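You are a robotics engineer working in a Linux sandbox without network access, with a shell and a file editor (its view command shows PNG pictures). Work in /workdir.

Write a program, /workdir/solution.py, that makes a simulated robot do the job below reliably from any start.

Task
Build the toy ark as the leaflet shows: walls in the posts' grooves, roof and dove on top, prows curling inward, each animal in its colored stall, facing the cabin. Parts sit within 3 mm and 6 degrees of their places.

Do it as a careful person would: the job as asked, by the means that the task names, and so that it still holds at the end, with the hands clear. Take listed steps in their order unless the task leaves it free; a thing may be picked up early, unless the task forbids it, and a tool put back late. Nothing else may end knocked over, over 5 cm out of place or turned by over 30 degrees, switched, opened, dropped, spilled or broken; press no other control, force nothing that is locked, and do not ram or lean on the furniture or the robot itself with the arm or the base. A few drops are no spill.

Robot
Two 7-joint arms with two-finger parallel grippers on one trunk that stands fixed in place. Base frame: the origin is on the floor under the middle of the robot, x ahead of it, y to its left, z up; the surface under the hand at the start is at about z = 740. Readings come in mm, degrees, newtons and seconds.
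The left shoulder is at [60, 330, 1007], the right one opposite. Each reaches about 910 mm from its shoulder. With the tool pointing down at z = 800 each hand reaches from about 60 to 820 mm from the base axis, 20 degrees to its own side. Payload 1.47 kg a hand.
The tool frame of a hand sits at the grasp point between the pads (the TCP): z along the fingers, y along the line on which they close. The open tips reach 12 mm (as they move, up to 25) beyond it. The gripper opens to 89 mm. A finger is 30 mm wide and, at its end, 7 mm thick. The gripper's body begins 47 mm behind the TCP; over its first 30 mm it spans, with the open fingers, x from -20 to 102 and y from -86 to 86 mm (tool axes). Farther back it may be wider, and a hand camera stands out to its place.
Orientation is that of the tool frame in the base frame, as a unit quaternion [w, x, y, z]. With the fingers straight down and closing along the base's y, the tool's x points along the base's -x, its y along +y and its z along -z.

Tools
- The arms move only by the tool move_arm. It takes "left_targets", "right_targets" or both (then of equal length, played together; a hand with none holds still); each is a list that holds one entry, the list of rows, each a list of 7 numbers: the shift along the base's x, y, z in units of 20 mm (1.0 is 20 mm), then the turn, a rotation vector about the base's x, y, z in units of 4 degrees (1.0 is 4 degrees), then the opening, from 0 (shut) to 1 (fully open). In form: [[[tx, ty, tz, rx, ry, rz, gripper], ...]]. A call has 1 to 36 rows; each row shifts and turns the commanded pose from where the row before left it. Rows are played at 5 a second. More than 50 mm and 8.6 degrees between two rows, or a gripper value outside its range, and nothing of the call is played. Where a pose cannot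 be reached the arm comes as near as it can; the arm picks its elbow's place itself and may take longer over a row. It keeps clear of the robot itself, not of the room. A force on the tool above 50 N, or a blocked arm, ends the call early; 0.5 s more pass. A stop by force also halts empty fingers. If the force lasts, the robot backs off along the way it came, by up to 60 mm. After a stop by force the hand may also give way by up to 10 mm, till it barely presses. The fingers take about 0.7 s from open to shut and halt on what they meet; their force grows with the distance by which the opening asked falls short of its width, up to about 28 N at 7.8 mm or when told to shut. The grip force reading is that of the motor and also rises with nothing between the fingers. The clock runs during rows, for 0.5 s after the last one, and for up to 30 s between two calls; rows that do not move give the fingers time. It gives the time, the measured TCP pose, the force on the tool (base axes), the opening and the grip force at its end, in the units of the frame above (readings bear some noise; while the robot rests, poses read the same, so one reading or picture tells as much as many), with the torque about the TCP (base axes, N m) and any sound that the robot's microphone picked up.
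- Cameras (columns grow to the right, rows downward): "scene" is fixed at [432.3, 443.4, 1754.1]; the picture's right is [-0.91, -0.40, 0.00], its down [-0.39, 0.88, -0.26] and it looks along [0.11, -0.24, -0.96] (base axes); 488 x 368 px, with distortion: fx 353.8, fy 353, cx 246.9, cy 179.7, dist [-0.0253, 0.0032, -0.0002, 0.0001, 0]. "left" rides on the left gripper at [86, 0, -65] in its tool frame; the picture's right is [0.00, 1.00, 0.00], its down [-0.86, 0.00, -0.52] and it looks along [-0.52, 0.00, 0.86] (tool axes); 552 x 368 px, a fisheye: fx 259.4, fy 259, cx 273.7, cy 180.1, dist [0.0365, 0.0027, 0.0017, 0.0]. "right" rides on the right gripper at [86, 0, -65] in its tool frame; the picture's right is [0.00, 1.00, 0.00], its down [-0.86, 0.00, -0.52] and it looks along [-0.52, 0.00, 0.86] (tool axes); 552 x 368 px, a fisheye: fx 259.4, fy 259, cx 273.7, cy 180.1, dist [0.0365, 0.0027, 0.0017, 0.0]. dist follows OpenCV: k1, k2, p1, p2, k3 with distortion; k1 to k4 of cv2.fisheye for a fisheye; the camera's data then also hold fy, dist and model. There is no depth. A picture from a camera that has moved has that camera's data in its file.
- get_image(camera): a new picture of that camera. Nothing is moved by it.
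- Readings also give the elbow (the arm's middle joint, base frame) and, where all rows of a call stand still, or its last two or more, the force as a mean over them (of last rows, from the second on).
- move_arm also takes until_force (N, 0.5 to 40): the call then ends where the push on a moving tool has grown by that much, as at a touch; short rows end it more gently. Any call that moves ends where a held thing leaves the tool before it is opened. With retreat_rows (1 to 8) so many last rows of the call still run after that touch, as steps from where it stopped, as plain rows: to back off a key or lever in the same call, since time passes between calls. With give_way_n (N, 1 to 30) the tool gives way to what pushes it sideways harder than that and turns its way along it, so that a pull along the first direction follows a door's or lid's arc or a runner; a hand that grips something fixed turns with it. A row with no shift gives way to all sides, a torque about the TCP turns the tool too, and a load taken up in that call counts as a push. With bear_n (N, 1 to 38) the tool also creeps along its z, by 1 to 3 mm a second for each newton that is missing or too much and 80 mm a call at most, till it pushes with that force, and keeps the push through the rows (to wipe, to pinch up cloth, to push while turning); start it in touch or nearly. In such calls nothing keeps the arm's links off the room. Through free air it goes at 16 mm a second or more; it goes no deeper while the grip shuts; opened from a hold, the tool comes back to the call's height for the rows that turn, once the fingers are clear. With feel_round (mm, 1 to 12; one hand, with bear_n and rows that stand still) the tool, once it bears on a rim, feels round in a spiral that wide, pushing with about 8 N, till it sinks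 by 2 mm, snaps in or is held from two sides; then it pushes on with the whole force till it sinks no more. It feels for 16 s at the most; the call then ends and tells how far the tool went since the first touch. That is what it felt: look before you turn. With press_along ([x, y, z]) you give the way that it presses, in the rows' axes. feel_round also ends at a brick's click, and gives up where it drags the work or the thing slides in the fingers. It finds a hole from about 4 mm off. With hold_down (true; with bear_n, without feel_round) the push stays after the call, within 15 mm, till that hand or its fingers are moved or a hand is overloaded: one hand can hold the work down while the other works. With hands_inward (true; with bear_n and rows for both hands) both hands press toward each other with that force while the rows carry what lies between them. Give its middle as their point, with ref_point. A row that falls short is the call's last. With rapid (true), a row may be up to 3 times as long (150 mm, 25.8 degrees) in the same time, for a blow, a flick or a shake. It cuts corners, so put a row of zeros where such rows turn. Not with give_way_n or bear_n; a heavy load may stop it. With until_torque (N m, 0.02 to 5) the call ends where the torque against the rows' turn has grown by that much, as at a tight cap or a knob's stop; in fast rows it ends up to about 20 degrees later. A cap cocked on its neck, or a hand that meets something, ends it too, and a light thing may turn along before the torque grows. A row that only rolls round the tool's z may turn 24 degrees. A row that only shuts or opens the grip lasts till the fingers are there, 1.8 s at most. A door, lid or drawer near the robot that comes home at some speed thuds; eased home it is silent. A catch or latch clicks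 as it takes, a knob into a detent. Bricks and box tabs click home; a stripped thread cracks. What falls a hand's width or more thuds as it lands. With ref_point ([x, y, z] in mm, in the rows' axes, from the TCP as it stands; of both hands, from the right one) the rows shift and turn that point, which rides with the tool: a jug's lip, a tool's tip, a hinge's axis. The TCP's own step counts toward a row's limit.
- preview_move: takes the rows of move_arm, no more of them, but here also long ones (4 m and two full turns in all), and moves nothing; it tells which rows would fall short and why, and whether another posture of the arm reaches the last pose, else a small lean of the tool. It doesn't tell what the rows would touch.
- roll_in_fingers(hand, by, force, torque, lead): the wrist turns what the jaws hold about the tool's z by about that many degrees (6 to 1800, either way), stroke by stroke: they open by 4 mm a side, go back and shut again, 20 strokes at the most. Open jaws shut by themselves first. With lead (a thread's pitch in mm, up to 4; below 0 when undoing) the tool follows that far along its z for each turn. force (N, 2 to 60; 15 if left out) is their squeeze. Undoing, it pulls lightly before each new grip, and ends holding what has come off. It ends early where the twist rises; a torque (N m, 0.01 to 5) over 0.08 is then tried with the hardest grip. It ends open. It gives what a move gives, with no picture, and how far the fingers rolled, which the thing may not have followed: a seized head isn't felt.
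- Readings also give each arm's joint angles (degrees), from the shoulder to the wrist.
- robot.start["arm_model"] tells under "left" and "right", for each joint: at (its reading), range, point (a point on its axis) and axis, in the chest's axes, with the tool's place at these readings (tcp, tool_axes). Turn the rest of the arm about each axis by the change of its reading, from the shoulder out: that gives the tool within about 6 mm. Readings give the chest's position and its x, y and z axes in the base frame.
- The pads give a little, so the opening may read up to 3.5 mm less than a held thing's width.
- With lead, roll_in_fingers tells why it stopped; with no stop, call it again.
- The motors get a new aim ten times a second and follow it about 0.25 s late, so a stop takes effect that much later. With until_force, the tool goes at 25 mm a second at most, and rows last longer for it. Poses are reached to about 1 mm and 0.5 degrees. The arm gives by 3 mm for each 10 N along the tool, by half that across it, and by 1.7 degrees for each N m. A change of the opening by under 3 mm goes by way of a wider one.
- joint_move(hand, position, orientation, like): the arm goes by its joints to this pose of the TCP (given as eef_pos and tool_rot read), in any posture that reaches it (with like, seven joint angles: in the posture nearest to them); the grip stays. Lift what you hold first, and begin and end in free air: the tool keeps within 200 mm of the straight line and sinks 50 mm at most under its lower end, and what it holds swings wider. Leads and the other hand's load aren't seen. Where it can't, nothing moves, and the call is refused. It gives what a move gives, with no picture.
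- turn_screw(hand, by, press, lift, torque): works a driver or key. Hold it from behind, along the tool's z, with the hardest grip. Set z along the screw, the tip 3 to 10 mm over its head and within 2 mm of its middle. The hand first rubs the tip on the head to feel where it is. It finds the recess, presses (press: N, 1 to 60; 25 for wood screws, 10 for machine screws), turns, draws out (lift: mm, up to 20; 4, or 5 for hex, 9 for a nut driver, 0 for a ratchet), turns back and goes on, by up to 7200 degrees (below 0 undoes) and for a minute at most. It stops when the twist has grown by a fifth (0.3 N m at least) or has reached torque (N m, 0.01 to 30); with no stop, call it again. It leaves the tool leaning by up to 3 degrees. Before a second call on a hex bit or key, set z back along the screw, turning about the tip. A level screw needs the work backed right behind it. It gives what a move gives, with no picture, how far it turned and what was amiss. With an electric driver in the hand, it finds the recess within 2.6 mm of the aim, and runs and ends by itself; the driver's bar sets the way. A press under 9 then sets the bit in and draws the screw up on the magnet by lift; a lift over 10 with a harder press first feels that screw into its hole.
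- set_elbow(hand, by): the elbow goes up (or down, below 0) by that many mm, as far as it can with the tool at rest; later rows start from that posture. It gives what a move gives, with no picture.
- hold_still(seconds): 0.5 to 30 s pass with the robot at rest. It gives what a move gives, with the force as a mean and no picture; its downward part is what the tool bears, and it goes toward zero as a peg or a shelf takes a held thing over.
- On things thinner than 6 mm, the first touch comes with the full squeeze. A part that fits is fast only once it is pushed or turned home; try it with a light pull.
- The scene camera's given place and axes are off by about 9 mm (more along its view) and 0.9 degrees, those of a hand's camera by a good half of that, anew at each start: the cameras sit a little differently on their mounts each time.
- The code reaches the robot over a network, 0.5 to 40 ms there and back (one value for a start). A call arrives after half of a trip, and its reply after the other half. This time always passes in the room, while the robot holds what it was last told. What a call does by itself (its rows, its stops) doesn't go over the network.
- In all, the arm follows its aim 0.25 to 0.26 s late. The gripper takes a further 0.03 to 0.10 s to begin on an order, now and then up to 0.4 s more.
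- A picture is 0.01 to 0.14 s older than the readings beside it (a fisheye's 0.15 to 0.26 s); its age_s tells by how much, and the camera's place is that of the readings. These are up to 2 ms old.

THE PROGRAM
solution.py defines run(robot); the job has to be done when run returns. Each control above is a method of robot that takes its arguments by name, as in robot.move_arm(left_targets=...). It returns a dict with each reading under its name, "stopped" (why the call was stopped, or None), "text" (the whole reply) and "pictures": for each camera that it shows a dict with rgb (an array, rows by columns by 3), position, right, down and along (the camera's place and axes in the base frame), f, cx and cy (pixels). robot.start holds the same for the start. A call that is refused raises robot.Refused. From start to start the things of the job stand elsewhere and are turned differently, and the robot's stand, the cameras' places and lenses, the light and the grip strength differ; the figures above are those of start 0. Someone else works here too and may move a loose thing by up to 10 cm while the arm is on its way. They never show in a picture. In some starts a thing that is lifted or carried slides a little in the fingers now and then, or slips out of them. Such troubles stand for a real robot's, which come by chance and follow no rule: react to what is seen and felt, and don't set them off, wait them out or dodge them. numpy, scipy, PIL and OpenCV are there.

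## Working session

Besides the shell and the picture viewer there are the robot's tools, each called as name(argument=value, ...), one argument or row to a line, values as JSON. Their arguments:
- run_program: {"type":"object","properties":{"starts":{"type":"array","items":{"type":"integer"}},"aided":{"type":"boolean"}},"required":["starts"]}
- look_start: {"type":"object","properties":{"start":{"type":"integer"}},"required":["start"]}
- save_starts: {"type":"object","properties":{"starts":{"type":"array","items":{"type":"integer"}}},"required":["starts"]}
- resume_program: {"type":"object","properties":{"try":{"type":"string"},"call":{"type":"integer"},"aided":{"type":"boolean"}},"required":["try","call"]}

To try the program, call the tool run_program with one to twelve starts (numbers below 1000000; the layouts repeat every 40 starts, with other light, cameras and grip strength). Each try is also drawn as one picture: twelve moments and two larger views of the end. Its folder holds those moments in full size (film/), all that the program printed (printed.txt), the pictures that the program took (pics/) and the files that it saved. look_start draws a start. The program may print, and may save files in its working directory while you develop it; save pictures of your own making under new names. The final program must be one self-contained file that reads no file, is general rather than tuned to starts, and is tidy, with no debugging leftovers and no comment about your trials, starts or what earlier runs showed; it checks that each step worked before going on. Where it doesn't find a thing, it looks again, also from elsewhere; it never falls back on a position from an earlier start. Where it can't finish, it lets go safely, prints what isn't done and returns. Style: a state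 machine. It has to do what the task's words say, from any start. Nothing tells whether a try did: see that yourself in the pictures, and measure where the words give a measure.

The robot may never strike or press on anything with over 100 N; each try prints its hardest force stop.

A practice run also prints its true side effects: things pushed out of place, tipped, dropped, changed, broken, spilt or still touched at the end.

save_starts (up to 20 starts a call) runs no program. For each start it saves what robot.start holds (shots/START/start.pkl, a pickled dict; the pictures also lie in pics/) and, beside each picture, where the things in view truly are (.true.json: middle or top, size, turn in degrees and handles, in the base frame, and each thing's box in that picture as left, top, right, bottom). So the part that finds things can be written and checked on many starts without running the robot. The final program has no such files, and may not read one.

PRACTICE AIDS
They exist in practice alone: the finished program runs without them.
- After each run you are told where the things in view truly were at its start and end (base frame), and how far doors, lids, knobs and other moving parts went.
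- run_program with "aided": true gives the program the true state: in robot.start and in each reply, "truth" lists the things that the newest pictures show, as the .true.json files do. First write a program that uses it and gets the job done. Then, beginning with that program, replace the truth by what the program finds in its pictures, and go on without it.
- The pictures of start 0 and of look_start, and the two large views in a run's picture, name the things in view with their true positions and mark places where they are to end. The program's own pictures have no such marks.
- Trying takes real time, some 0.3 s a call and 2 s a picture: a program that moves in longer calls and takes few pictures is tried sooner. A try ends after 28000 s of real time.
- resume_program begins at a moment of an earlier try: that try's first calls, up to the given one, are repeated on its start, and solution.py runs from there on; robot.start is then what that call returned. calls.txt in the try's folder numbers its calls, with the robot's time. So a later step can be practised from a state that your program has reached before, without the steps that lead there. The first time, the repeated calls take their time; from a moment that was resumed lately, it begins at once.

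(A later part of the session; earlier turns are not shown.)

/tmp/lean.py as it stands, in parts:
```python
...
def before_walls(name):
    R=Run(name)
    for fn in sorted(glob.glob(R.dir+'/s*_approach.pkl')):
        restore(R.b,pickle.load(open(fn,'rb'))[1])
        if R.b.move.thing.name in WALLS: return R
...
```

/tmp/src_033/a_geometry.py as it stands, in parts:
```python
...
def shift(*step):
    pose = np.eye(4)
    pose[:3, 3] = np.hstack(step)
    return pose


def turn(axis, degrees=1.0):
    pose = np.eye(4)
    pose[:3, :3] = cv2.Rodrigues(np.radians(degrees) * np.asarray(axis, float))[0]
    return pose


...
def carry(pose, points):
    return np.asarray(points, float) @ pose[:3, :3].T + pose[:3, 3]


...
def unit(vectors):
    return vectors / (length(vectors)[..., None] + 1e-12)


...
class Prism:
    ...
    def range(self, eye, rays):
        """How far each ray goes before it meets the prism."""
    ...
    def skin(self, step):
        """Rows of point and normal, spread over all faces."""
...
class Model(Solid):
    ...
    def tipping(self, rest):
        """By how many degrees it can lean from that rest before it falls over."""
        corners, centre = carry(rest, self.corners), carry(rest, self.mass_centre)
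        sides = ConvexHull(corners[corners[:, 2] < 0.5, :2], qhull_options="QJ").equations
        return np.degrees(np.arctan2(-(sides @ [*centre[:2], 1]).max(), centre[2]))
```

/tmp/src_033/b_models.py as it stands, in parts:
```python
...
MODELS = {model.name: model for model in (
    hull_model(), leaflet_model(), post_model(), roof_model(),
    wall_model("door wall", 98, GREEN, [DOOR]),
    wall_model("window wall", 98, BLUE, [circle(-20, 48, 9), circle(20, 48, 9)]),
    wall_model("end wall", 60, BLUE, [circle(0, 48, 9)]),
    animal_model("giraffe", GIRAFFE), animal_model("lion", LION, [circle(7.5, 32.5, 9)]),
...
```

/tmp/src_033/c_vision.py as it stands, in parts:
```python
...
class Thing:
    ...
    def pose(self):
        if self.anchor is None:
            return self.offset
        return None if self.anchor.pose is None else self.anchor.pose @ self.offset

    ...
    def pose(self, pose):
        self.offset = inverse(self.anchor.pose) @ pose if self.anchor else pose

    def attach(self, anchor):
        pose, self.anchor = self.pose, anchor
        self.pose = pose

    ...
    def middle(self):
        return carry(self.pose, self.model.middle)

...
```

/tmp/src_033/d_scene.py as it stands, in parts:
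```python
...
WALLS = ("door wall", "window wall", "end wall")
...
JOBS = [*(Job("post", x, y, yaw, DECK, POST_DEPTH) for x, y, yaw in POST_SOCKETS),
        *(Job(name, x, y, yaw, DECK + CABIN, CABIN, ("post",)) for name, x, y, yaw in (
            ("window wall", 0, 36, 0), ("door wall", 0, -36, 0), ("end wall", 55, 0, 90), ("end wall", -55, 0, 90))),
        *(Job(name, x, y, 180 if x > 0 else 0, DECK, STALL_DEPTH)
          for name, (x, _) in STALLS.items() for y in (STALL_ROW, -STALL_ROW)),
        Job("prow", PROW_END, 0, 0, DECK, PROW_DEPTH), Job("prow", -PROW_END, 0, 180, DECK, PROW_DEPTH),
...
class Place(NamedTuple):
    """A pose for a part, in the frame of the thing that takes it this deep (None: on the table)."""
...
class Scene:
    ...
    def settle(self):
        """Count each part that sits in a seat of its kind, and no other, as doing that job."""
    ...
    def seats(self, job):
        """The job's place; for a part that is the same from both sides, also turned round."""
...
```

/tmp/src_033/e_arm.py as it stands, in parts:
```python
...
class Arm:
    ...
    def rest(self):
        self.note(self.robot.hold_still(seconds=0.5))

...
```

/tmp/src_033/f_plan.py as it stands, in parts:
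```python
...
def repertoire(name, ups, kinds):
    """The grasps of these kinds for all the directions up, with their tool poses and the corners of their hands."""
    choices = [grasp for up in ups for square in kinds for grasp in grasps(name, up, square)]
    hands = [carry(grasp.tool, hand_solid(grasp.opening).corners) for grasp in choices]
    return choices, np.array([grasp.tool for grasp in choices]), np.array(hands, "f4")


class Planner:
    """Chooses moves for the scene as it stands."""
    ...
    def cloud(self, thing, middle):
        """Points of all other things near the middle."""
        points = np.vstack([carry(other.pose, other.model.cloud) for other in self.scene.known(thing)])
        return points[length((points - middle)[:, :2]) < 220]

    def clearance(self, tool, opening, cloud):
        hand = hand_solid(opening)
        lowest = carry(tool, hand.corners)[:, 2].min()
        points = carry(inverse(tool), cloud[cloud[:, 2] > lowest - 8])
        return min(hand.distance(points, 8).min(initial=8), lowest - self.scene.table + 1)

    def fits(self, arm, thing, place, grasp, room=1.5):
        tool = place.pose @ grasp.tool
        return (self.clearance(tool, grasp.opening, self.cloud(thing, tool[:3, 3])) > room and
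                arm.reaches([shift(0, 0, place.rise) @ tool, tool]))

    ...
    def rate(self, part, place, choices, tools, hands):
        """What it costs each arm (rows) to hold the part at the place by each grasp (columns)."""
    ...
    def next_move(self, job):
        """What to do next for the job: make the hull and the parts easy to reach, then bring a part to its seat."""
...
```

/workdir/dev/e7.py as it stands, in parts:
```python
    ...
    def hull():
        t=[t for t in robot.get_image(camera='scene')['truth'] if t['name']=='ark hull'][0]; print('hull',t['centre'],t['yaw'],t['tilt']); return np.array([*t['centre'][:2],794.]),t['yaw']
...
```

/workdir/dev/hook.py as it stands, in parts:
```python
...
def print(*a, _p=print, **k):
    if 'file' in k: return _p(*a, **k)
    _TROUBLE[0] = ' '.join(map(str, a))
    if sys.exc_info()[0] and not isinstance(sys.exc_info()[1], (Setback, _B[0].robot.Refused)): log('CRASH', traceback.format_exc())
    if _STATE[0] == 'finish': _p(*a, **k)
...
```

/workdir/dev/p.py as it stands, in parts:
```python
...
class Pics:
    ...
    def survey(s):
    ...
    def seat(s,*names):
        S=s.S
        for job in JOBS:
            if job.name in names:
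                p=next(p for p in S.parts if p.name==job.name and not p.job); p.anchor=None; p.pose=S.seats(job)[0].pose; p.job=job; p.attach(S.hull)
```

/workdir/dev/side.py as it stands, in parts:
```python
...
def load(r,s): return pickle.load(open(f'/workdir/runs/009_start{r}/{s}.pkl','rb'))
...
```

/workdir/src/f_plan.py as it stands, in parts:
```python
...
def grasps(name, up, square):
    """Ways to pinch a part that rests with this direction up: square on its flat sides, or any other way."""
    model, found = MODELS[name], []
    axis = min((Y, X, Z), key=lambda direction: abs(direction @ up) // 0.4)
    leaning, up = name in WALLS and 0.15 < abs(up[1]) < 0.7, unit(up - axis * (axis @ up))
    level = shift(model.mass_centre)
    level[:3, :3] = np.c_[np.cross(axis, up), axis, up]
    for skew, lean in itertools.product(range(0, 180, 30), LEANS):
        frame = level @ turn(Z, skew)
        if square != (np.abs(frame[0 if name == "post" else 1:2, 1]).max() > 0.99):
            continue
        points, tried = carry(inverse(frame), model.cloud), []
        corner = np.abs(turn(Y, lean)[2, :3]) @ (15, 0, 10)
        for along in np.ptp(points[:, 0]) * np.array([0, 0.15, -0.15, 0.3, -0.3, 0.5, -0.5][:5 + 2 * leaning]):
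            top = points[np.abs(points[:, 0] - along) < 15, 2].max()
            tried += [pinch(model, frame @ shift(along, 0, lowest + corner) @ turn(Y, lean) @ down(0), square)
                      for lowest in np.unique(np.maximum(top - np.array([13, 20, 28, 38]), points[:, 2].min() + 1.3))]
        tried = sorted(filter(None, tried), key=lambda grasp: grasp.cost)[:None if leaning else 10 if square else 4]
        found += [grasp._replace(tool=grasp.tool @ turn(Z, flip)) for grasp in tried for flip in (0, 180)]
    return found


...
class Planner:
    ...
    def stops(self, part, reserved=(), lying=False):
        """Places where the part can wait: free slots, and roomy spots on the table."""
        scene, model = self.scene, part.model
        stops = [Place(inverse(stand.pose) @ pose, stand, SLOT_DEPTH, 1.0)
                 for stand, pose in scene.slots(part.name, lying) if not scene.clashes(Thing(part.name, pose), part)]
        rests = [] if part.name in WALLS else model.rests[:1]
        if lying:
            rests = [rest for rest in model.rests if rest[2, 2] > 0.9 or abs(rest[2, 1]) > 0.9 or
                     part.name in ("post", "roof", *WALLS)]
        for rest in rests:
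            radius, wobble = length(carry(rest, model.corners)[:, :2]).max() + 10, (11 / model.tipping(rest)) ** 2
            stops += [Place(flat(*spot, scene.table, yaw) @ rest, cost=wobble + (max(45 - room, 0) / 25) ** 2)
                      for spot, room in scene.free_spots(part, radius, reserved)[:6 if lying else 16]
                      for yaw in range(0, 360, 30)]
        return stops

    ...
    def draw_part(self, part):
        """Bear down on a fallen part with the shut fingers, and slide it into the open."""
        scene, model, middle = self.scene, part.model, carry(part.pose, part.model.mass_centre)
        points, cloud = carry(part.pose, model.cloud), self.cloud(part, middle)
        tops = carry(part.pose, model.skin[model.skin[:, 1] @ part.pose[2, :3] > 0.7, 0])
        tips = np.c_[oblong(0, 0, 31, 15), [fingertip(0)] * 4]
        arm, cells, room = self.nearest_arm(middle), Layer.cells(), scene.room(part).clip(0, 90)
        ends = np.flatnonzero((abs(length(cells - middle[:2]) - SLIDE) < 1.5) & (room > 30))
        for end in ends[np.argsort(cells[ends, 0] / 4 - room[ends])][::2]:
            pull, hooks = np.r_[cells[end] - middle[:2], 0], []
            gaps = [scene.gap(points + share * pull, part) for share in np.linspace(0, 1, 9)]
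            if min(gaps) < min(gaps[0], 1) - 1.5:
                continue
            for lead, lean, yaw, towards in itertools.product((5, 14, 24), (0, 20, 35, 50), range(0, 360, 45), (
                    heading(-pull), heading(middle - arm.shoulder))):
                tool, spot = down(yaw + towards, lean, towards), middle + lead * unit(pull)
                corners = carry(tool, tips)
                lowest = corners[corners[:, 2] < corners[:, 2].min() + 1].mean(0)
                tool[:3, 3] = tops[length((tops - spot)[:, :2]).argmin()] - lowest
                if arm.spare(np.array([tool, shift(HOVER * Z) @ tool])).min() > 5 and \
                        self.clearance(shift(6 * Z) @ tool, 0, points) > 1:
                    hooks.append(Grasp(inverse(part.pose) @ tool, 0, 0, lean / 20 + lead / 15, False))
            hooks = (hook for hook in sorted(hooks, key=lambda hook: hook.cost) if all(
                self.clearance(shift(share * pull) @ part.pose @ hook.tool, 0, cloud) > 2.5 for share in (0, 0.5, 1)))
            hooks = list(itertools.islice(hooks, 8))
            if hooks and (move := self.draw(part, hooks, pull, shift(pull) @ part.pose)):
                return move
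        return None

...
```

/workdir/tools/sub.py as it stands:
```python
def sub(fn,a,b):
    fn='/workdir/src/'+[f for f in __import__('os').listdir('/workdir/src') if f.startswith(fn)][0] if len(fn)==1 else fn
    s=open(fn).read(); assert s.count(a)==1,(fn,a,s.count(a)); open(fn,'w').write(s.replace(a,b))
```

View /workdir/view/c.png

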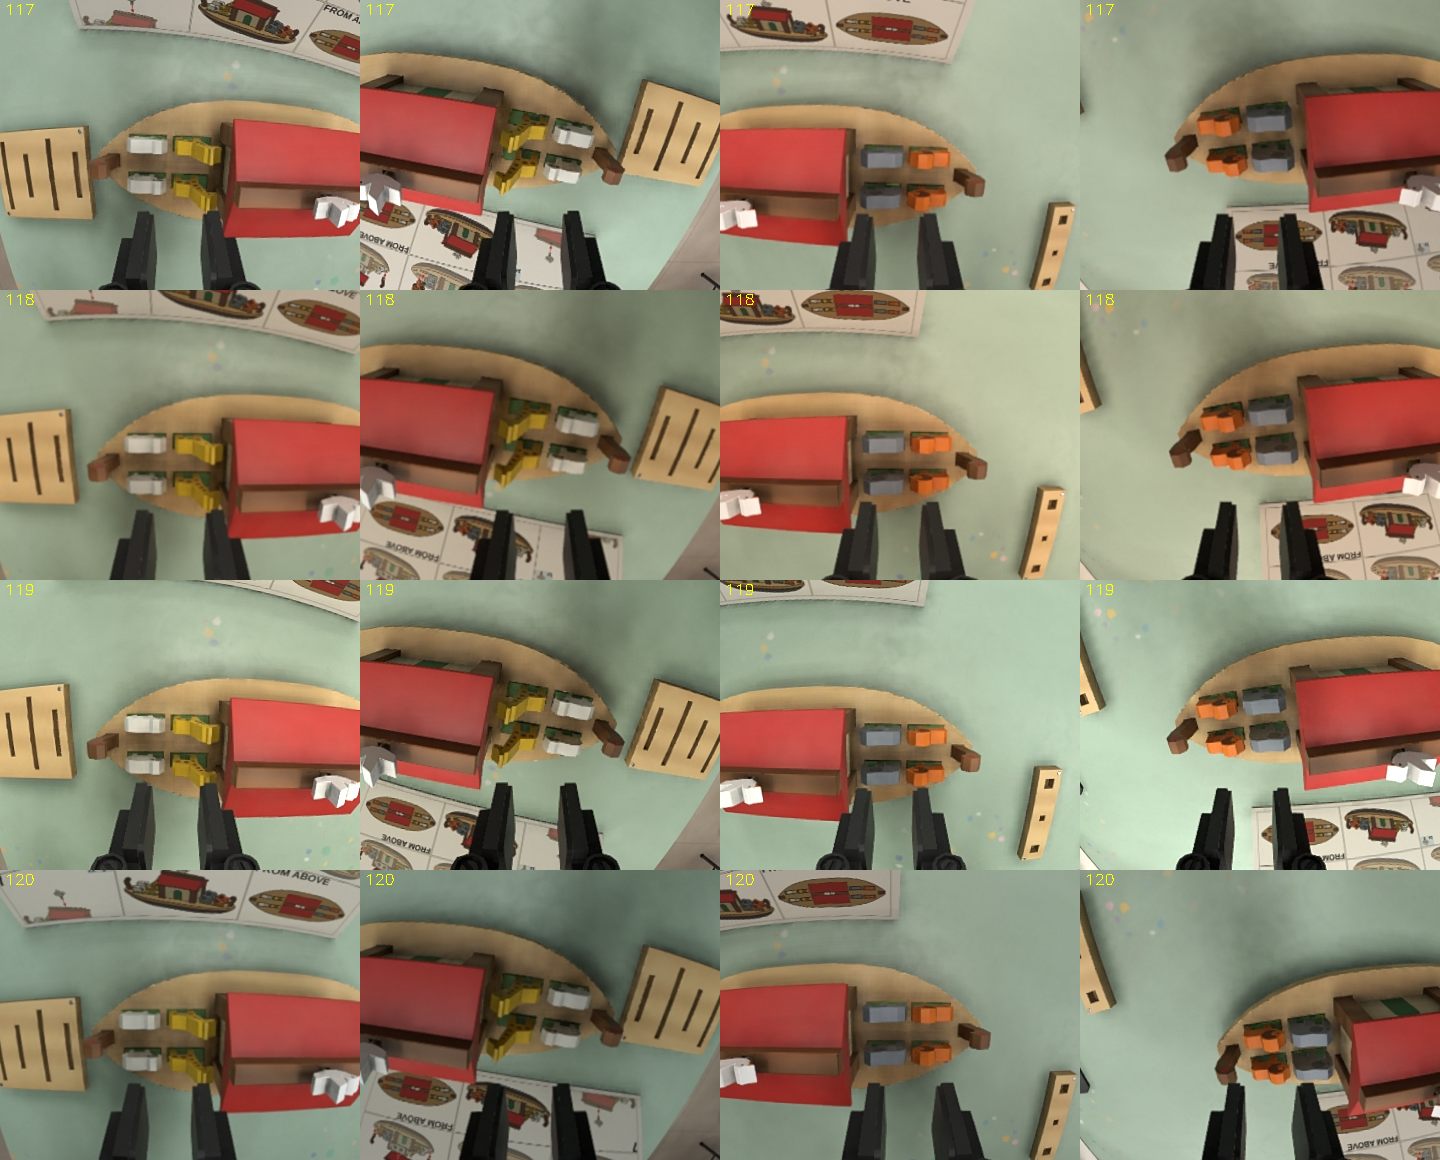

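View /workdir/view/b.png

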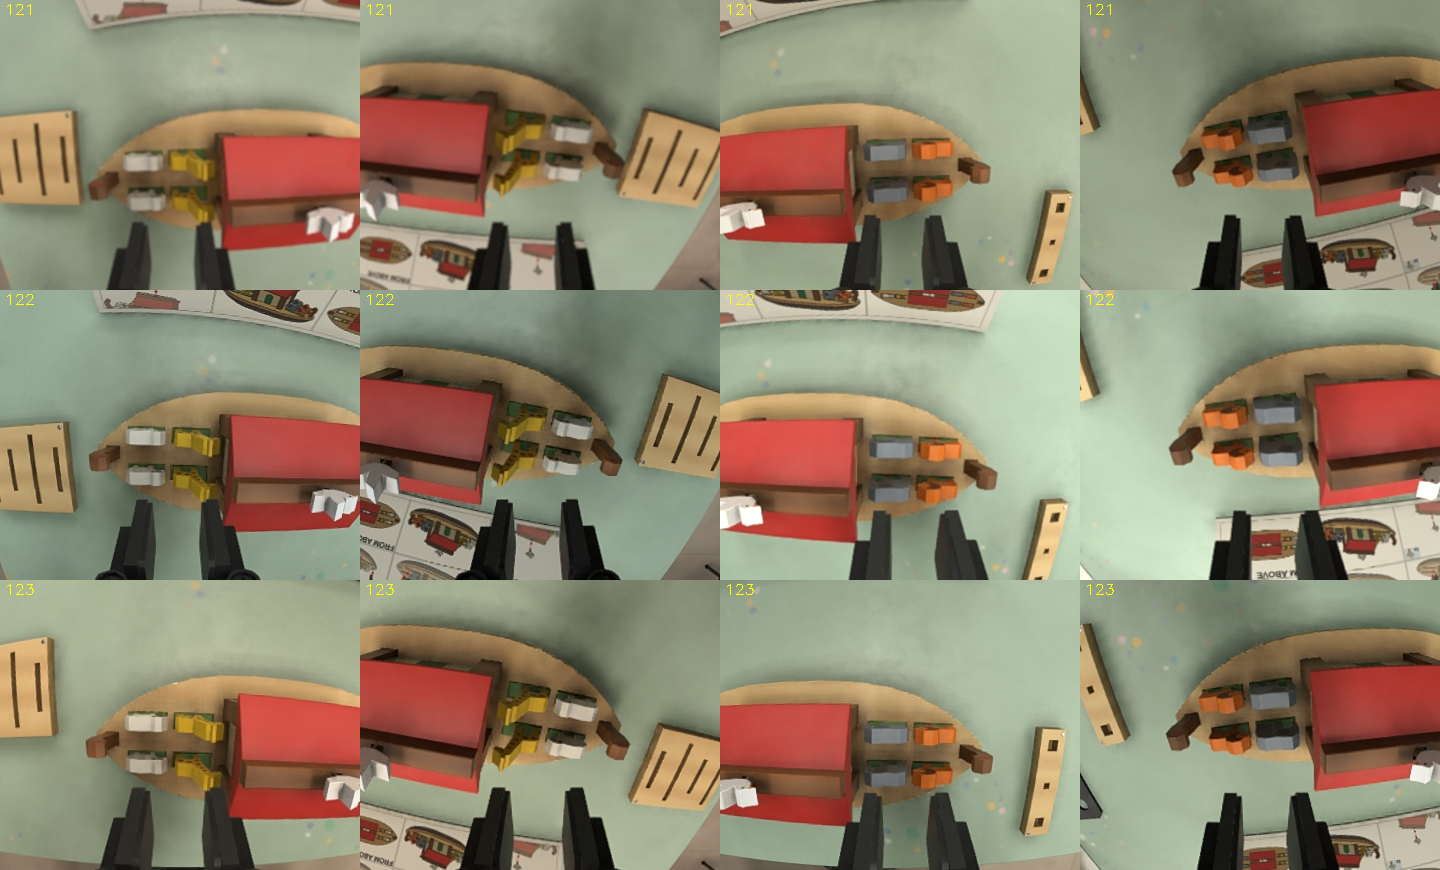

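```bash
cd /workdir; cat > /tmp/l112b.py <<'E'
exec(open('/workdir/dev/p.py').read())
for n in ('lion','elephant','giraffe','sheep','dove','prow','roof','post'):
    M=MODELS[n]; print(n,[(r[2,:3].round(2).tolist(),round(M.tipping(r))) for r in M.rests])
P=Pics('033_start112'); P.survey(); S=P.S
P.seat('post',*WALLS,'elephant','giraffe')
lions=[p for p in S.parts if p.name=='lion']
job=[j for j in JOBS if j.name=='lion']
j=max(job,key=lambda j:S.seats(j)[0].pose[0,3]); p=lions[0]; p.pose=S.seats(j)[0].pose; p.job=j; p.attach(S.hull)
L=lions[1]; L.pose=pickle.load(open('/tmp/l112.pkl','rb'))[0]; J=[x for x in job if x is not j][0]
for k in range(6):
    t=time.process_time(); m=Planner(S,P.b.arms).next_move(J)
    if not m: print('FAIL'); break
    lean=lambda P:round(np.degrees(np.arccos(-(P@m.grasp.tool)[2,2].clip(-1,1))))
    if m.pull is not None: print('pull',m.thing.name,m.pull); m.thing.pose=shift(m.pull)@m.thing.pose; continue
    print(m.thing.name,m.cost,m.grasp.square,m.grasp.width,lean(m.thing.pose),lean(m.place.pose),m.place.pose[:3,3],m.place.pose[2,:3],f'{time.process_time()-t:.0f}s')
    m.thing.pose=m.place.pose; m.thing.moves+=1
    if not m.place.cost: break
E
time python /tmp/l112b.py; grep -n "rests\|def tipping" -A0 src/a_geometry.py; sed -n '/def tipping/,/^class/p' src/a_geometry.py; cat tools/sub.py
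```

```text
lion [([0.0, 0.0, 1.0], 24), ([0.0, 1.0, -0.03], 67), ([0.0, -1.0, -0.03], 67), ([1.0, 0.0, -0.02], 20), ([0.48, 0.0, -0.88], 19), ([-1.0, 0.0, 0.04], 20), ([0.89, 0.0, -0.45], 3)]
elephant [([0.0, 0.0, 1.0], 20), ([0.0, 1.0, -0.02], 70), ([0.0, -1.0, -0.02], 70), ([1.0, 0.0, 0.01], 20), ([-1.0, 0.0, 0.07], 19), ([0.68, 0.0, -0.74], 4), ([-0.62, 0.0, -0.79], 6)]
giraffe [([0.0, 0.0, 1.0], 16), ([0.0, -1.0, -0.01], 57), ([0.0, 1.0, -0.01], 57), ([-1.0, 0.0, 0.03], 22), ([0.84, 0.0, -0.54], 14), ([1.0, 0.0, -0.09], 13)]
sheep [([0.0, 0.0, 1.0], 24), ([0.0, 1.0, -0.03], 67), ([0.0, -1.0, -0.03], 67), ([0.2, 0.0, -0.98], 1), ([1.0, 0.0, -0.06], 21), ([0.76, 0.0, -0.65], 10), ([-1.0, 0.0, 0.05], 20), ([-0.88, 0.0, -0.47], 1)]
dove [([0.0, 0.0, 1.0], 5), ([0.0, 1.0, 0.0], 52), ([0.0, -1.0, 0.0], 52), ([-0.48, 0.0, -0.88], 19), ([0.91, 0.0, 0.42], 17), ([-0.93, 0.0, 0.38], 16), ([0.84, 0.0, -0.55], 16)]
prow [([0.0, 0.0, 1.0], 6), ([0.0, 1.0, 0.0], 51), ([0.0, -1.0, 0.0], 51), ([-0.99, 0.0, 0.15], 39), ([1.0, 0.0, -0.02], 35)]
roof [([0.0, 0.0, 1.0], 57), ([0.0, 0.64, -0.77], 25), ([0.0, -0.64, -0.77], 25), ([-1.0, 0.0, 0.0], 8), ([1.0, 0.0, 0.0], 8)]
post [([0.0, 0.0, 1.0], 13), ([-1.0, 0.0, 0.0], 45), ([0.0, -1.0, 0.0], 45), ([0.0, 1.0, 0.0], 40), ([1.0, 0.0, 0.0], 40)]
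pull lion [ -2.69 -68.67   0.  ]
lion 15.691273 False 40.00000000000001 45 52 [519.44  29.59 749.61] [ 0.   -1.   -0.03] 1s
lion 25.498566 False 44.5000000000445 2 2 [479.35  -2.24 749.61] [ 0.   -1.   -0.03] 4s
lion 16.64013 False 40.95625000000001 56 36 [535.65  -0.   741.39] [0. 0. 1.] 3s
lion 0.8733085 True 14.1 0 0 [ 676.51 -103.51  788.83] [ 0. -0.  1.] 1s
241:    def rests(self):
--
249:        rests = []
--
253:            rests.append(shift(-carry(rest, self.middle)[:2], -carry(rest, self.corners)[:, 2].min()) @ rest)
254:        return rests
--
256:    def tipping(self, rest):
    def tipping(self, rest):
        """By how many degrees it can lean from that rest before it falls over."""
        corners, centre = carry(rest, self.corners), carry(rest, self.mass_centre)
        sides = ConvexHull(corners[corners[:, 2] < 0.5, :2], qhull_options="QJ").equations
        return np.degrees(np.arctan2(-(sides @ [*centre[:2], 1]).max(), centre[2]))

def sub(fn,a,b):
    fn='/workdir/src/'+[f for f in __import__('os').listdir('/workdir/src') if f.startswith(fn)][0] if len(fn)==1 else fn
    s=open(fn).read(); assert s.count(a)==1,(fn,a,s.count(a)); open(fn,'w').write(s.replace(a,b))
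real	0m17.960s
user	0m17.730s
sys	0m0.160s
```

```bash
cd /workdir; cat > /tmp/e1.py <<'E'
exec(open('/workdir/tools/sub.py').read())
sub('f','''            rests = [rest for rest in model.rests if rest[2, 2] > 0.9 or abs(rest[2, 1]) > 0.9 or
                     part.name in ("post", "roof", *WALLS)]
''','''            firm = 0 if part.name in ("post", "roof", *WALLS) else 45 if abs(part.pose[2, 1]) > 0.5 else 12
            rests = [rest for rest in model.rests if rest[2, 2] > 0.9 or model.tipping(rest) > firm]
''')
sub('f','''        tops = carry(part.pose, model.skin[model.skin[:, 1] @ part.pose[2, :3] > 0.7, 0])
''','''        skin, normals = carry(part.pose, model.skin[:, 0]), model.skin[:, 1] @ part.pose[:3, :3].T
''')
sub('f','''            if min(gaps) < min(gaps[0], 1) - 1.5:
                continue
''','''            tops = skin[(normals[:, 2] > 0.7) & (normals @ unit(pull) < 0.15)]
            if min(gaps) < min(gaps[0], 1) - 1.5 or not len(tops):
                continue
''')
E
python /tmp/e1.py; python /tmp/l112b.py | tail -n +9; grep -h -B1 -A8 "WIPE" runs/*/log.txt | grep "WIPE\|=====\|FOUND" | cut -c1-200 | head -60
```

```text
lion 8.56394 True 16.0 24 24 [530.    21.23 777.72] [ 0.48  0.   -0.88] 7s
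lion 21.588045 True 16.0 24 36 [481.13  29.28 761.51] [ 1.    0.   -0.02] 7s
lion 12.18661 True 14.1 55 36 [535.    -0.65 741.39] [0. 0. 1.] 2s
lion 0.8733085 True 14.1 0 0 [ 676.51 -103.51  788.83] [ 0. -0.  1.] 1s
[214 360]   WIPE [16.  67.9  0. ] F [ 0.  -1.1  2.8] None
[235 382]   FOUND sheep [508.2 211.8 748.1] yaw 77.7 up [-0.98  0.21 -0.03] 1.52 False TRUE [0.2 0.5 0.5] yaw -1 tilt 92 mine tilt 92
[235 382] ===== left sheep [484.7 315.2 739.9] yaw -164.4 up [0. 0. 1.] cost 1.0 lean 0 0 -> [714. 306. 787.]   up [-0. -0.  1.] tool [-6. -0. 41.]
[306 536]   WIPE [-51.3 -47.4  -0.1] F [0.4 0.9 2.8] None
[322 556]   FOUND elephant [485.5 308.5 748.1] yaw 0.6 up [-0.01  1.   -0.02] 1.43 False  mine tilt 91
[322 556] ===== left sheep [472.6 482.7 748.1] yaw -167.0 up [ 0.22 -0.97 -0.03] cost 1.9 lean 20 PULL tool [ -2. -33.  -0.]
[331 589]   WIPE [-12.3  70.2 -17.1] F [ 1.5 -1.6  2.5] None
[352 616]   FOUND sheep [471.8 483.6 748.1] yaw -163.9 up [ 0.28 -0.96 -0.03] 1.50 False TRUE [-0.4 -0.1  0.5] yaw -1 tilt 92 mine tilt 92
[352 616] ===== right sheep [508.2 211.8 748.1] yaw 77.7 up [-0.98  0.21 -0.03] cost 15.9 lean 56 36 -> [509. 180. 740.] STOP ROUGH up [0. 0. 1.] tool [  1. -20.  41.]
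[427 783]   WIPE [-15.8  67.3 -16.4] F [ 0.4 -3.1  5.3] None
[448 810]   FOUND sheep [472.1 485.5 748.1] yaw -165.0 up [ 0.26 -0.97 -0.03] 1.54 False TRUE [-0.3  0.   0.5] yaw 0 tilt 92 mine tilt 92
[88 171]   WIPE [-56.2 -39.7  -0.2] F [ 0.1 -0.2  3. ] None
[109 203]   FOUND dove [ 551.4 -472.4  745.7] yaw -57.0 up [-0.84 -0.54  0.  ] 1.53 False TRUE [-0.  -0.6  0.3] yaw -1 tilt 90 mine tilt 90
[109 203] ===== left hull [743.1 -29.1 739.7] yaw 76.5 up [-0.  0.  1.] cost 0.9 lean 14 PULL tool [144.  47.  67.]
[143 272]   FOUND hull [725.9 -26.6 739.7] yaw 86.5 up [ 0. -0.  1.] 1.81 False TRUE [ 0.1 -0.4  0.3] yaw 1 tilt 0 mine tilt 0
[359 620]   WIPE [18.5 64.2 -1.4] F [ 0.7 -2.2  2.3] None
[380 648]   FOUND giraffe [823.2  93.4 747.8] yaw 104.5 up [-0.97 -0.25 -0.01] 1.57 False TRUE [-0.2 -0.3  0.7] yaw 0 tilt 91 mine tilt 91
[380 648] ===== left giraffe [823.2  93.4 747.8] yaw 104.5 up [-0.97 -0.25 -0.01] cost 13.6 lean 25 25 -> [ 529. -345.  748.] STOP ROUGH up [ 0. -1. -0.] tool [  0. -23.  22.]
[332 630]   WIPE [-60.  -36.4  -0.1] F [1.  0.9 1.7] None
[353 657]   FOUND giraffe [491.6 -14.1 748.2] yaw -148.3 up [ 0.53 -0.85 -0.01] 1.60 False TRUE [ 0.2 -0.4  0.3] yaw 0 tilt 91 mine tilt 91
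[353 657] ===== right giraffe [491.6 -14.1 748.2] yaw -148.3 up [ 0.53 -0.85 -0.01] cost 16.9 lean 46 45 -> [701. 106. 788.]  ROUGH up [-0.  0.  1.] tool [ -4. -22.  39.]
[671 1152]   WIPE [-60.1  37.6   0.2] F [-0.5 -0.7  2.5] None
[692 1180]   FOUND door wall [549.2 382.4 742.8] yaw 155.2 up [-0.42 -0.91  0.  ] 1.28 False TRUE [0.7 0.8 0.2] yaw 180 tilt 90 mine tilt 90
[692 1180] ===== left door wall [549.2 382.4 742.8] yaw 155.2 up [-0.42 -0.91  0.  ] cost 29.9 lean 45 45 -> [547. 349. 789.] STOP ROUGH up [1. 0. 0.] tool [  6. -22.  36.]
```

```bash
cd /workdir; cat /tmp/lean.py; cat dev/r.py; grep -h "left the tool" runs/0[23]*/log.txt runs/03[03]*/printed.txt | grep -v "TEXT\|STOP" | cut -c1-90
```

```text
import sys; sys.path.insert(0,'/workdir/dev')
from r import *
def play(R,T,n=10):
    S=R.S; out=[]; t=time.process_time()
    for k in range(n):
        S.settle()
        if T.job: out.append('DONE'); break
        P=Planner(S,R.b.arms); m=next(filter(None,(P.next_move(j) for j in S.ready_jobs() if j.name in WALLS)),None)
        if m is None: out.append('FAIL'); break
        X_=m.thing; lean=lambda P:round(np.degrees(np.arccos(-(P@m.grasp.tool)[2,2].clip(-1,1))))
        if m.pull is not None:
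            out.append(f'draw-{X_.name[:3]}'); X_.slides+=1; X_.pose=shift(m.pull)@X_.pose; X_.crowded=True; continue
        out.append(f'{X_.name[:3]}{m.arm.side[0].upper()}{lean(X_.pose)}/{lean(m.place.pose)}({m.cost:.0f})x{m.grasp.tool[0,3]:.0f}'+('' if m.grasp.square else 'R')+('@seat' if not m.place.cost else '@slot' if m.place.anchor else '@up' if abs(m.place.pose[2,1])<.5 else '@flat'))
        X_.moves+=1; X_.anchor=X_.job=None; X_.pose=m.place.pose
    return ' '.join(out)+f' {time.process_time()-t:.0f}s'
def before_walls(name):
    R=Run(name)
    for fn in sorted(glob.glob(R.dir+'/s*_approach.pkl')):
        restore(R.b,pickle.load(open(fn,'rb'))[1])
        if R.b.move.thing.name in WALLS: return R
if __name__=='__main__':
  for name in sys.argv[1:]:
    for wall,y0,tilt,gone in(('window wall',57,32,()),('door wall',-19,32,('window wall',)),('door wall',-19,-32,('window wall',)),('end wall',19,32,()),('window wall',75,52,())):
        R=before_walls(name); S=R.S
        for g in gone:
            p=next(p for p in S.parts if p.name==g); p.pose=S.seats(next(j for j in JOBS if j.name==g))[0].pose
        T=min((p for p in S.parts if p.name==wall),key=lambda p:abs(p.middle[1]-S.rack.middle[1]-y0))
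        T.pose=shift(S.rack.pose[:3,3]+[2,y0,21.6])@turn(X,tilt); print(name,wall,tilt,f'gap {S.gap(carry(T.pose,T.model.cloud),T):.1f}',play(R,T),flush=True)
# offline access to a run's pickles
import os,sys
os.environ["OMP_NUM_THREADS"]=os.environ["OPENBLAS_NUM_THREADS"]="1"
exec(open('/workdir/dev/h.py').read())
_h=open('/workdir/dev/hook.py').read()
exec(_h[_h.index('def dpose'):_h.index('class Spy')]); exec(_h[_h.index('def _ref'):_h.index('_step = ')])
class _R:
    Refused=RuntimeError
class Run:
    def __init__(s,name):
        s.dir=f'/workdir/runs/{name}'; s.st=pickle.load(open(s.dir+'/static.pkl','rb')); r=_R(); r.start=s.st['start']
        s.b=Builder(r); s.S=s.b.scene
        for a,e in zip(s.b.arms,s.st['ev']): setev(a.camera,e)
        s.S.tabletop,s.S.bare=s.st['top'],s.st['bare']
        s.calls=sorted(int(f[-8:-4]) for f in glob.glob(s.dir+'/v*.pkl'))
    def raw(s,call): return pickle.load(open(f'{s.dir}/v{call:04d}.pkl','rb'))
    def view(s,call,load=True):
        d=s.raw(call)
        if load: restore(s.b,d['snap'])
        arm=s.b.arms[d['side']=='right']
        v=View(dict(rgb=cv2.imdecode(d['rgb'],1),f=d['f'][0],fy=d['f'][1],cx=d['c'][0],cy=d['c'][1],dist=list(d['lens'][3::-1])),d['tool'],d['w'],arm.camera)
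        v.state,v.truth,v.call,v.arm=d['state'],d['truth'],call,arm; return v
    def state(s,call,name=''):
        fn=max(glob.glob(f'{s.dir}/s{call:04d}_{name}*'),key=os.path.getmtime); n,snap=pickle.load(open(fn,'rb')); restore(s.b,snap); return n
    def each(s,state):
        for c in s.calls:
            if s.raw(c)['state']==state: yield s.view(c)
def true_of(v,thing):
    c=[t for t in map(truth_thing,v.truth or []) if t and t.name==thing.name]
    c=[t for t in c if length(t.middle-thing.middle)<25]
    return min(c,key=lambda t:length(t.middle-thing.middle)) if c else None
[989 1621] SETBACK in transport transport: the left arm was stopped (left hand): the held 
[1019 1671] SETBACK in transport transport: the left arm was stopped in row 3 (left hand):
[454 780] SETBACK in transport transport: the right arm was stopped (right hand): the held
[864 1589] SETBACK in transport transport: the left arm was stopped (left hand): the held 
[162 272] SETBACK in transport transport: the right arm was stopped in row 1 (right hand):
[376 643] SETBACK in transport transport: the left arm was stopped in row 2 (left hand): t
[647 1100] SETBACK in transport transport: the right arm was stopped (right hand): the hel
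[312 537] SETBACK in measure measure: the left arm was stopped in row 6 (left hand): the h
[394 651] SETBACK in transport transport: the right arm was stopped (right hand): the held
[109 198] SETBACK in measure measure: the right arm was stopped in row 6 (right hand): the
[300 583] SETBACK in pick pick: the left arm was stopped in row 13 (left hand): the held t
[614 1160] SETBACK in transport transport: the right arm was stopped in row 2 (right hand)
[752 1400] SETBACK in transport transport: the right arm was stopped in row 1 (right hand)
[919 1784] SETBACK in transport transport: the left arm was stopped in row 24 (left hand):
[441 764] SETBACK in transport transport: the left arm was stopped (left hand): the held t
[553 968] SETBACK in measure measure: the left arm was stopped in row 6 (left hand): the h
[635 1150] SETBACK in transport transport: the right arm was stopped (right hand): the hel
[555 960] SETBACK in transport transport: the right arm was stopped in row 1 (right hand):
[326 551] SETBACK in pick pick: the right arm was stopped in row 12 (right hand): the held
[658 1153] SETBACK in pick pick: the right arm was stopped in row 13 (right hand): the hel
[717 1260] SETBACK in pick pick: the right arm was stopped in row 11 (right hand): the hel
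[567 1010] SETBACK in transport transport: the right arm was stopped in row 1 (right hand)
[1002 1934] SETBACK in transport transport: the left arm was stopped (left hand): the held
[1109 2210] SETBACK in measure measure: the left arm was stopped in row 10 (left hand): th
[192 303] SETBACK in transport transport: the left arm was stopped in row 15 (left hand): 
[703 1221] SETBACK in measure measure: the left arm was stopped in row 5 (left hand): the 
transport: the left arm was stopped (left hand): the held thing left the tool; the command
pick: the left arm was stopped in row 12 (left hand): the held thing left the tool; the co
transport: the right arm was stopped (right hand): the held thing left the tool; the comma
measure: the left arm was stopped in row 1 (right hand): the held thing left the tool; the
pick: the left arm was stopped in row 13 (left hand): the held thing left the tool; the co
transport: the left arm was stopped (left hand): the held thing left the tool; the command
transport: the left arm was stopped in row 4 (left hand): the held thing left the tool; th
transport: the left arm was stopped (left hand): the held thing left the tool; the command
transport: the left arm was stopped (left hand): the held thing left the tool; the command
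transport: the left arm was stopped in row 3 (left hand): the held thing left the tool; th
measure: the right arm was stopped (left hand): the held thing left the tool; the commande
transport: the right arm was stopped in row 1 (right hand): the held thing left the tool; 
pick: the right arm was stopped in row 10 (right hand): the held thing left the tool; the 
transport: the right arm was stopped in row 2 (right hand): the held thing left the tool; 
pick: the right arm was stopped in row 13 (right hand): the held thing left the tool; the 
transport: the right arm was stopped in row 3 (right hand): the held thing left the tool; 
```

```bash
cd /workdir; cat > /tmp/lean2.py <<'E'
exec(open('/tmp/lean.py').read().split("if __name__")[0])
for name in sys.argv[1:]:
  for wall,y0,tilt,gone in(('door wall',-19,32,('window wall',)),('door wall',-19,-32,('window wall',))):
    R=before_walls(name); S=R.S
    for g in gone:
        p=next(p for p in S.parts if p.name==g); p.pose=S.seats(next(j for j in JOBS if j.name==g))[0].pose
    T=min((p for p in S.parts if p.name==wall),key=lambda p:abs(p.middle[1]-S.rack.middle[1]-y0))
    T.pose=shift(S.rack.pose[:3,3]+[2,y0,21.6])@turn(X,tilt); S.settle()
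    P=Planner(S,R.b.arms); pl=Place(T.pose)
    ch,tools,hands=repertoire(wall,(tuple(T.pose[2,:3].round(1)+0.),),(True,False))
    c=P.rate(T,pl,ch,tools,hands); cloud=P.cloud(T,T.middle); W=T.pose@tools
    room=np.array([P.clearance(w,g.opening,cloud) for w,g in zip(W,ch)])
    print(name,tilt,len(ch),'finite',np.isfinite(c).sum(1),'room ok',(room>1.5).sum(),S.rack.pose[:3,3],S.hull.pose[:3,3])
    for k in np.flatnonzero(room>1.5)[::2][:30]:
        g=ch[k]; print('  ',g.square,round(g.width),g.tool[:3,3].round(),'z',W[k,:3,2],'y',W[k,:3,1],f'room {room[k]:.1f}',c[:,k],bool(P.fits(R.b.arms[0],T,pl,g)))
E
time python /tmp/lean2.py 032_start13
```

```text
Traceback (most recent call last):
  File "/tmp/lean2.py", line 11, in <module>
    c=P.rate(T,pl,ch,tools,hands); cloud=P.cloud(T,T.middle); W=T.pose@tools
  File "/workdir/src/f_plan.py", line 127, in rate
    tools = pose @ tools
            ~~~~~^~~~~~~
ValueError: matmul: Input operand 1 has a mismatch in its core dimension 0, with gufunc signature (n?,k),(k,m?)->(n?,m?) (size 0 is different from 4)

real	0m1.628s
user	0m1.476s
sys	0m0.113s
```

```bash
cd /workdir; sed -i 's/(tuple(T.pose\[2,:3\].round(1)+0.),)/(tuple(T.pose[2,:3].round(1)+0.),(0.,0.,1.))/' /tmp/lean2.py; time python /tmp/lean2.py 032_start13 032_start1
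```

```text
032_start13 32 220 finite [0 0] room ok 0 [675.   464.56 740.09] [675.37 149.47 740.09]
032_start13 -32 220 finite [0 0] room ok 0 [675.   464.56 740.09] [675.37 149.47 740.09]
032_start1 32 220 finite [0 0] room ok 0 [674.91 264.09 739.9 ] [663.46 -48.3  739.9 ]
032_start1 -32 220 finite [0 0] room ok 0 [674.91 264.09 739.9 ] [663.46 -48.3  739.9 ]
real	0m4.460s
user	0m4.298s
sys	0m0.139s
```

```bash
cd /workdir; cat > /tmp/e2.py <<'E'
exec(open('/workdir/tools/sub.py').read())
sub('f','''    model, found = MODELS[name], []
    axis = min((Y, X, Z), key=lambda direction: abs(direction @ up) // 0.4)
    leaning, up = name in WALLS and 0.15 < abs(up[1]) < 0.7, unit(up - axis * (axis @ up))
''','''    model, leaning, found = MODELS[name], name in WALLS and 0.15 < abs(up[1]) < 0.75, []
    axis = Y if leaning else min((Y, X, Z), key=lambda direction: abs(direction @ up) // 0.4)
    up = unit(up - axis * (axis @ up))
''')
E
python /tmp/e2.py;  time python /tmp/lean2.py 032_start13 | cut -c1-150; (python /tmp/lean.py 032_start13 > /tmp/o1.txt 2>&1 & python /tmp/lean.py 032_start1 > /tmp/o2.txt 2>&1; wait); cat /tmp/o1.txt /tmp/o2.txt
```

```text
032_start13 32 784 finite [40  0] room ok 80 [675.   464.56 740.09] [675.37 149.47 740.09]
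   True 6 [-49.  -0.  58.] z [ 0.    0.53 -0.85] y [0.   0.85 0.53] room 1.5 [3.75  inf] True
   True 6 [49. -0. 58.] z [ 0.    0.53 -0.85] y [0.   0.85 0.53] room 5.4 [1.55  inf] True
   True 6 [-49.  -0.  68.] z [ 0.    0.53 -0.85] y [0.   0.85 0.53] room 1.5 [3.75  inf] True
   True 6 [49. -0. 68.] z [ 0.    0.53 -0.85] y [0.   0.85 0.53] room 5.4 [1.55  inf] True
   True 6 [-49.  -0.  76.] z [ 0.    0.53 -0.85] y [0.   0.85 0.53] room 1.5 [3.75  inf] True
   True 6 [49. -0. 76.] z [ 0.    0.53 -0.85] y [0.   0.85 0.53] room 5.4 [1.55  inf] True
   True 6 [-49.  -0.  83.] z [ 0.    0.53 -0.85] y [0.   0.85 0.53] room 1.5 [3.75  inf] True
   True 6 [49. -0. 83.] z [ 0.    0.53 -0.85] y [0.   0.85 0.53] room 5.5 [1.54  inf] True
   True 6 [52. -0. 60.] z [-0.21  0.52 -0.83] y [0.   0.85 0.53] room 4.2 [inf inf] False
   True 6 [52. -0. 70.] z [-0.21  0.52 -0.83] y [0.   0.85 0.53] room 3.8 [inf inf] False
   True 6 [52. -0. 78.] z [-0.21  0.52 -0.83] y [0.   0.85 0.53] room 3.6 [inf inf] False
   True 6 [-46.  -0.  85.] z [-0.21  0.52 -0.83] y [0.   0.85 0.53] room 2.1 [3.44  inf] True
   True 6 [52. -0. 85.] z [-0.21  0.52 -0.83] y [0.   0.85 0.53] room 3.7 [inf inf] False
   True 6 [46. -0. 70.] z [ 0.21  0.52 -0.83] y [0.   0.85 0.53] room 2.8 [ 3. inf] True
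   True 6 [46. -0. 78.] z [ 0.21  0.52 -0.83] y [0.   0.85 0.53] room 4.4 [2.09  inf] True
   True 6 [46. -0. 85.] z [ 0.21  0.52 -0.83] y [0.   0.85 0.53] room 5.8 [1.57  inf] True
   True 6 [55. -0. 62.] z [-0.41  0.48 -0.77] y [0.   0.85 0.53] room 2.9 [inf inf] False
   True 6 [55. -0. 72.] z [-0.41  0.48 -0.77] y [0.   0.85 0.53] room 2.9 [inf inf] False
   True 6 [55. -0. 80.] z [-0.41  0.48 -0.77] y [0.   0.85 0.53] room 2.6 [inf inf] False
   True 6 [-43.  -0.  87.] z [-0.41  0.48 -0.77] y [0.   0.85 0.53] room 2.7 [3.52  inf] True
   True 6 [43. -0. 80.] z [ 0.41  0.48 -0.77] y [0.   0.85 0.53] room 3.4 [3.03  inf] True
   True 6 [43. -0. 87.] z [ 0.41  0.48 -0.77] y [0.   0.85 0.53] room 6.2 [1.9 inf] True
   True 6 [58. -0. 72.] z [-0.59  0.43 -0.69] y [0.   0.85 0.53] room 2.4 [inf inf] False
   True 6 [58. -0. 62.] z [-0.59  0.43 -0.69] y [0.   0.85 0.53] room 2.3 [inf inf] False
   True 6 [58. -0. 80.] z [-0.59  0.43 -0.69] y [0.   0.85 0.53] room 2.9 [inf inf] False
   True 6 [-40.  -0.  87.] z [-0.59  0.43 -0.69] y [0.   0.85 0.53] room 3.1 [inf inf] False
   True 6 [40. -0. 80.] z [ 0.59  0.43 -0.69] y [0.   0.85 0.53] room 2.1 [4.6 inf] True
   True 6 [40. -0. 87.] z [ 0.59  0.43 -0.69] y [0.   0.85 0.53] room 6.2 [2.63  inf] True
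   True 6 [59. -0. 61.] z [-0.71  0.37 -0.6 ] y [0.   0.85 0.53] room 2.7 [inf inf] False
   True 6 [59. -0. 71.] z [-0.71  0.37 -0.6 ] y [0.   0.85 0.53] room 2.8 [inf inf] False
032_start13 -32 784 finite [20  0] room ok 70 [675.   464.56 740.09] [675.37 149.47 740.09]
   True 6 [49. -0. 58.] z [ 0.   -0.53 -0.85] y [ 0.    0.85 -0.53] room 5.7 [inf inf] False
   True 6 [49. -0. 68.] z [ 0.   -0.53 -0.85] y [ 0.    0.85 -0.53] room 5.7 [inf inf] False
   True 6 [49. -0. 76.] z [ 0.   -0.53 -0.85] y [ 0.    0.85 -0.53] room 5.7 [inf inf] False
   True 6 [49. -0. 83.] z [ 0.   -0.53 -0.85] y [ 0.    0.85 -0.53] room 5.7 [inf inf] False
   True 6 [52. -0. 60.] z [-0.21 -0.52 -0.83] y [ 0.    0.85 -0.53] room 4.5 [inf inf] False
   True 6 [52. -0. 70.] z [-0.21 -0.52 -0.83] y [ 0.    0.85 -0.53] room 4.1 [inf inf] False
   True 6 [52. -0. 78.] z [-0.21 -0.52 -0.83] y [ 0.    0.85 -0.53] room 3.9 [inf inf] False
   True 6 [-46.  -0.  85.] z [-0.21 -0.52 -0.83] y [ 0.    0.85 -0.53] room 1.7 [4.19  inf] True
   True 6 [52. -0. 85.] z [-0.21 -0.52 -0.83] y [ 0.    0.85 -0.53] room 3.9 [inf inf] False
   True 6 [46. -0. 70.] z [ 0.21 -0.52 -0.83] y [ 0.    0.85 -0.53] room 3.0 [2.86  inf] True
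   True 6 [46. -0. 78.] z [ 0.21 -0.52 -0.83] y [ 0.    0.85 -0.53] room 4.6 [1.99  inf] True
   True 6 [46. -0. 85.] z [ 0.21 -0.52 -0.83] y [ 0.    0.85 -0.53] room 6.1 [1.51  inf] True
   True 6 [55. -0. 62.] z [-0.41 -0.48 -0.77] y [ 0.    0.85 -0.53] room 3.2 [inf inf] False
   True 6 [55. -0. 72.] z [-0.41 -0.48 -0.77] y [ 0.    0.85 -0.53] room 3.1 [inf inf] False
   True 6 [55. -0. 80.] z [-0.41 -0.48 -0.77] y [ 0.    0.85 -0.53] room 2.9 [inf inf] False
   True 6 [-43.  -0.  87.] z [-0.41 -0.48 -0.77] y [ 0.    0.85 -0.53] room 2.3 [inf inf] False
   True 6 [43. -0. 80.] z [ 0.41 -0.48 -0.77] y [ 0.    0.85 -0.53] room 3.6 [2.93  inf] True
   True 6 [43. -0. 87.] z [ 0.41 -0.48 -0.77] y [ 0.    0.85 -0.53] room 6.4 [1.87  inf] True
   True 6 [58. -0. 72.] z [-0.59 -0.43 -0.69] y [ 0.    0.85 -0.53] room 2.6 [inf inf] False
   True 6 [58. -0. 62.] z [-0.59 -0.43 -0.69] y [ 0.    0.85 -0.53] room 2.6 [inf inf] False
   True 6 [58. -0. 80.] z [-0.59 -0.43 -0.69] y [ 0.    0.85 -0.53] room 3.1 [inf inf] False
   True 6 [-40.  -0.  87.] z [-0.59 -0.43 -0.69] y [ 0.    0.85 -0.53] room 2.6 [inf inf] False
   True 6 [40. -0. 80.] z [ 0.59 -0.43 -0.69] y [ 0.    0.85 -0.53] room 2.2 [4.51  inf] True
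   True 6 [40. -0. 87.] z [ 0.59 -0.43 -0.69] y [ 0.    0.85 -0.53] room 6.3 [2.6 inf] True
   True 6 [59. -0. 61.] z [-0.71 -0.37 -0.6 ] y [ 0.    0.85 -0.53] room 3.0 [inf inf] False
   True 6 [59. -0. 71.] z [-0.71 -0.37 -0.6 ] y [ 0.    0.85 -0.53] room 3.0 [inf inf] False
   True 6 [59. -0. 79.] z [-0.71 -0.37 -0.6 ] y [ 0.    0.85 -0.53] room 5.8 [inf inf] False
   True 6 [-39.  -0.  86.] z [-0.71 -0.37 -0.6 ] y [ 0.    0.85 -0.53] room 2.3 [inf inf] False
   True 6 [-59.  -0.  79.] z [ 0.71 -0.37 -0.6 ] y [ 0.    0.85 -0.53] room 2.5 [5.05  inf] True
   True 6 [61. -0. 60.] z [-0.81 -0.31 -0.5 ] y [ 0.    0.85 -0.53] room 3.8 [inf inf] False
032_start13 window wall 32 gap -0.5 winL32/0(12)x49@slot winL0/0(1)x-0@seat DONE 3s
032_start13 door wall 32 gap -0.2 dooL32/0(11)x49@slot dooL0/0(1)x-0@seat DONE 4s
032_start13 door wall -32 gap 0.0 dooL34/12(12)x46@slot dooL0/0(1)x-0@seat DONE 4s
032_start13 end wall 32 gap -1.7 winL0/0(1)x-0@seat sheL0/0(6)x-0@up endL0/0(1)x-0@seat endL4/36(16)x0R@up dooL0/0(1)x-0@seat endL0/0(1)x-0@seat DONE 28s
032_start13 window wall 52 gap -2.9 dooL0/0(1)x-0@seat endL0/0(1)x-0@seat FAIL 17s
032_start1 window wall 32 gap -0.8 winL32/0(14)x49@slot winL24/24(3)x-6@seat DONE 3s
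032_start1 door wall 32 gap -0.3 dooL34/12(13)x46@slot dooL12/12(1)x-18@seat DONE 4s
032_start1 door wall -32 gap 0.4 dooL32/0(12)x49@slot dooL12/12(1)x-18@seat DONE 4s
032_start1 end wall 32 gap -1.9 winL24/24(3)x-6@seat draw-hul endL12/12(2)x-3@seat endL4/36(16)x0R@up dooL1/0(1)x-0@seat endL0/0(1)x-0@seat DONE 29s
032_start1 window wall 52 gap -2.9 lioL0/0(6)x-6@up dooL12/12(2)x3@seat endL24/24(4)x-6@seat draw-hul FAIL 30s
real	0m7.174s
user	0m6.656s
sys	0m0.214s
```

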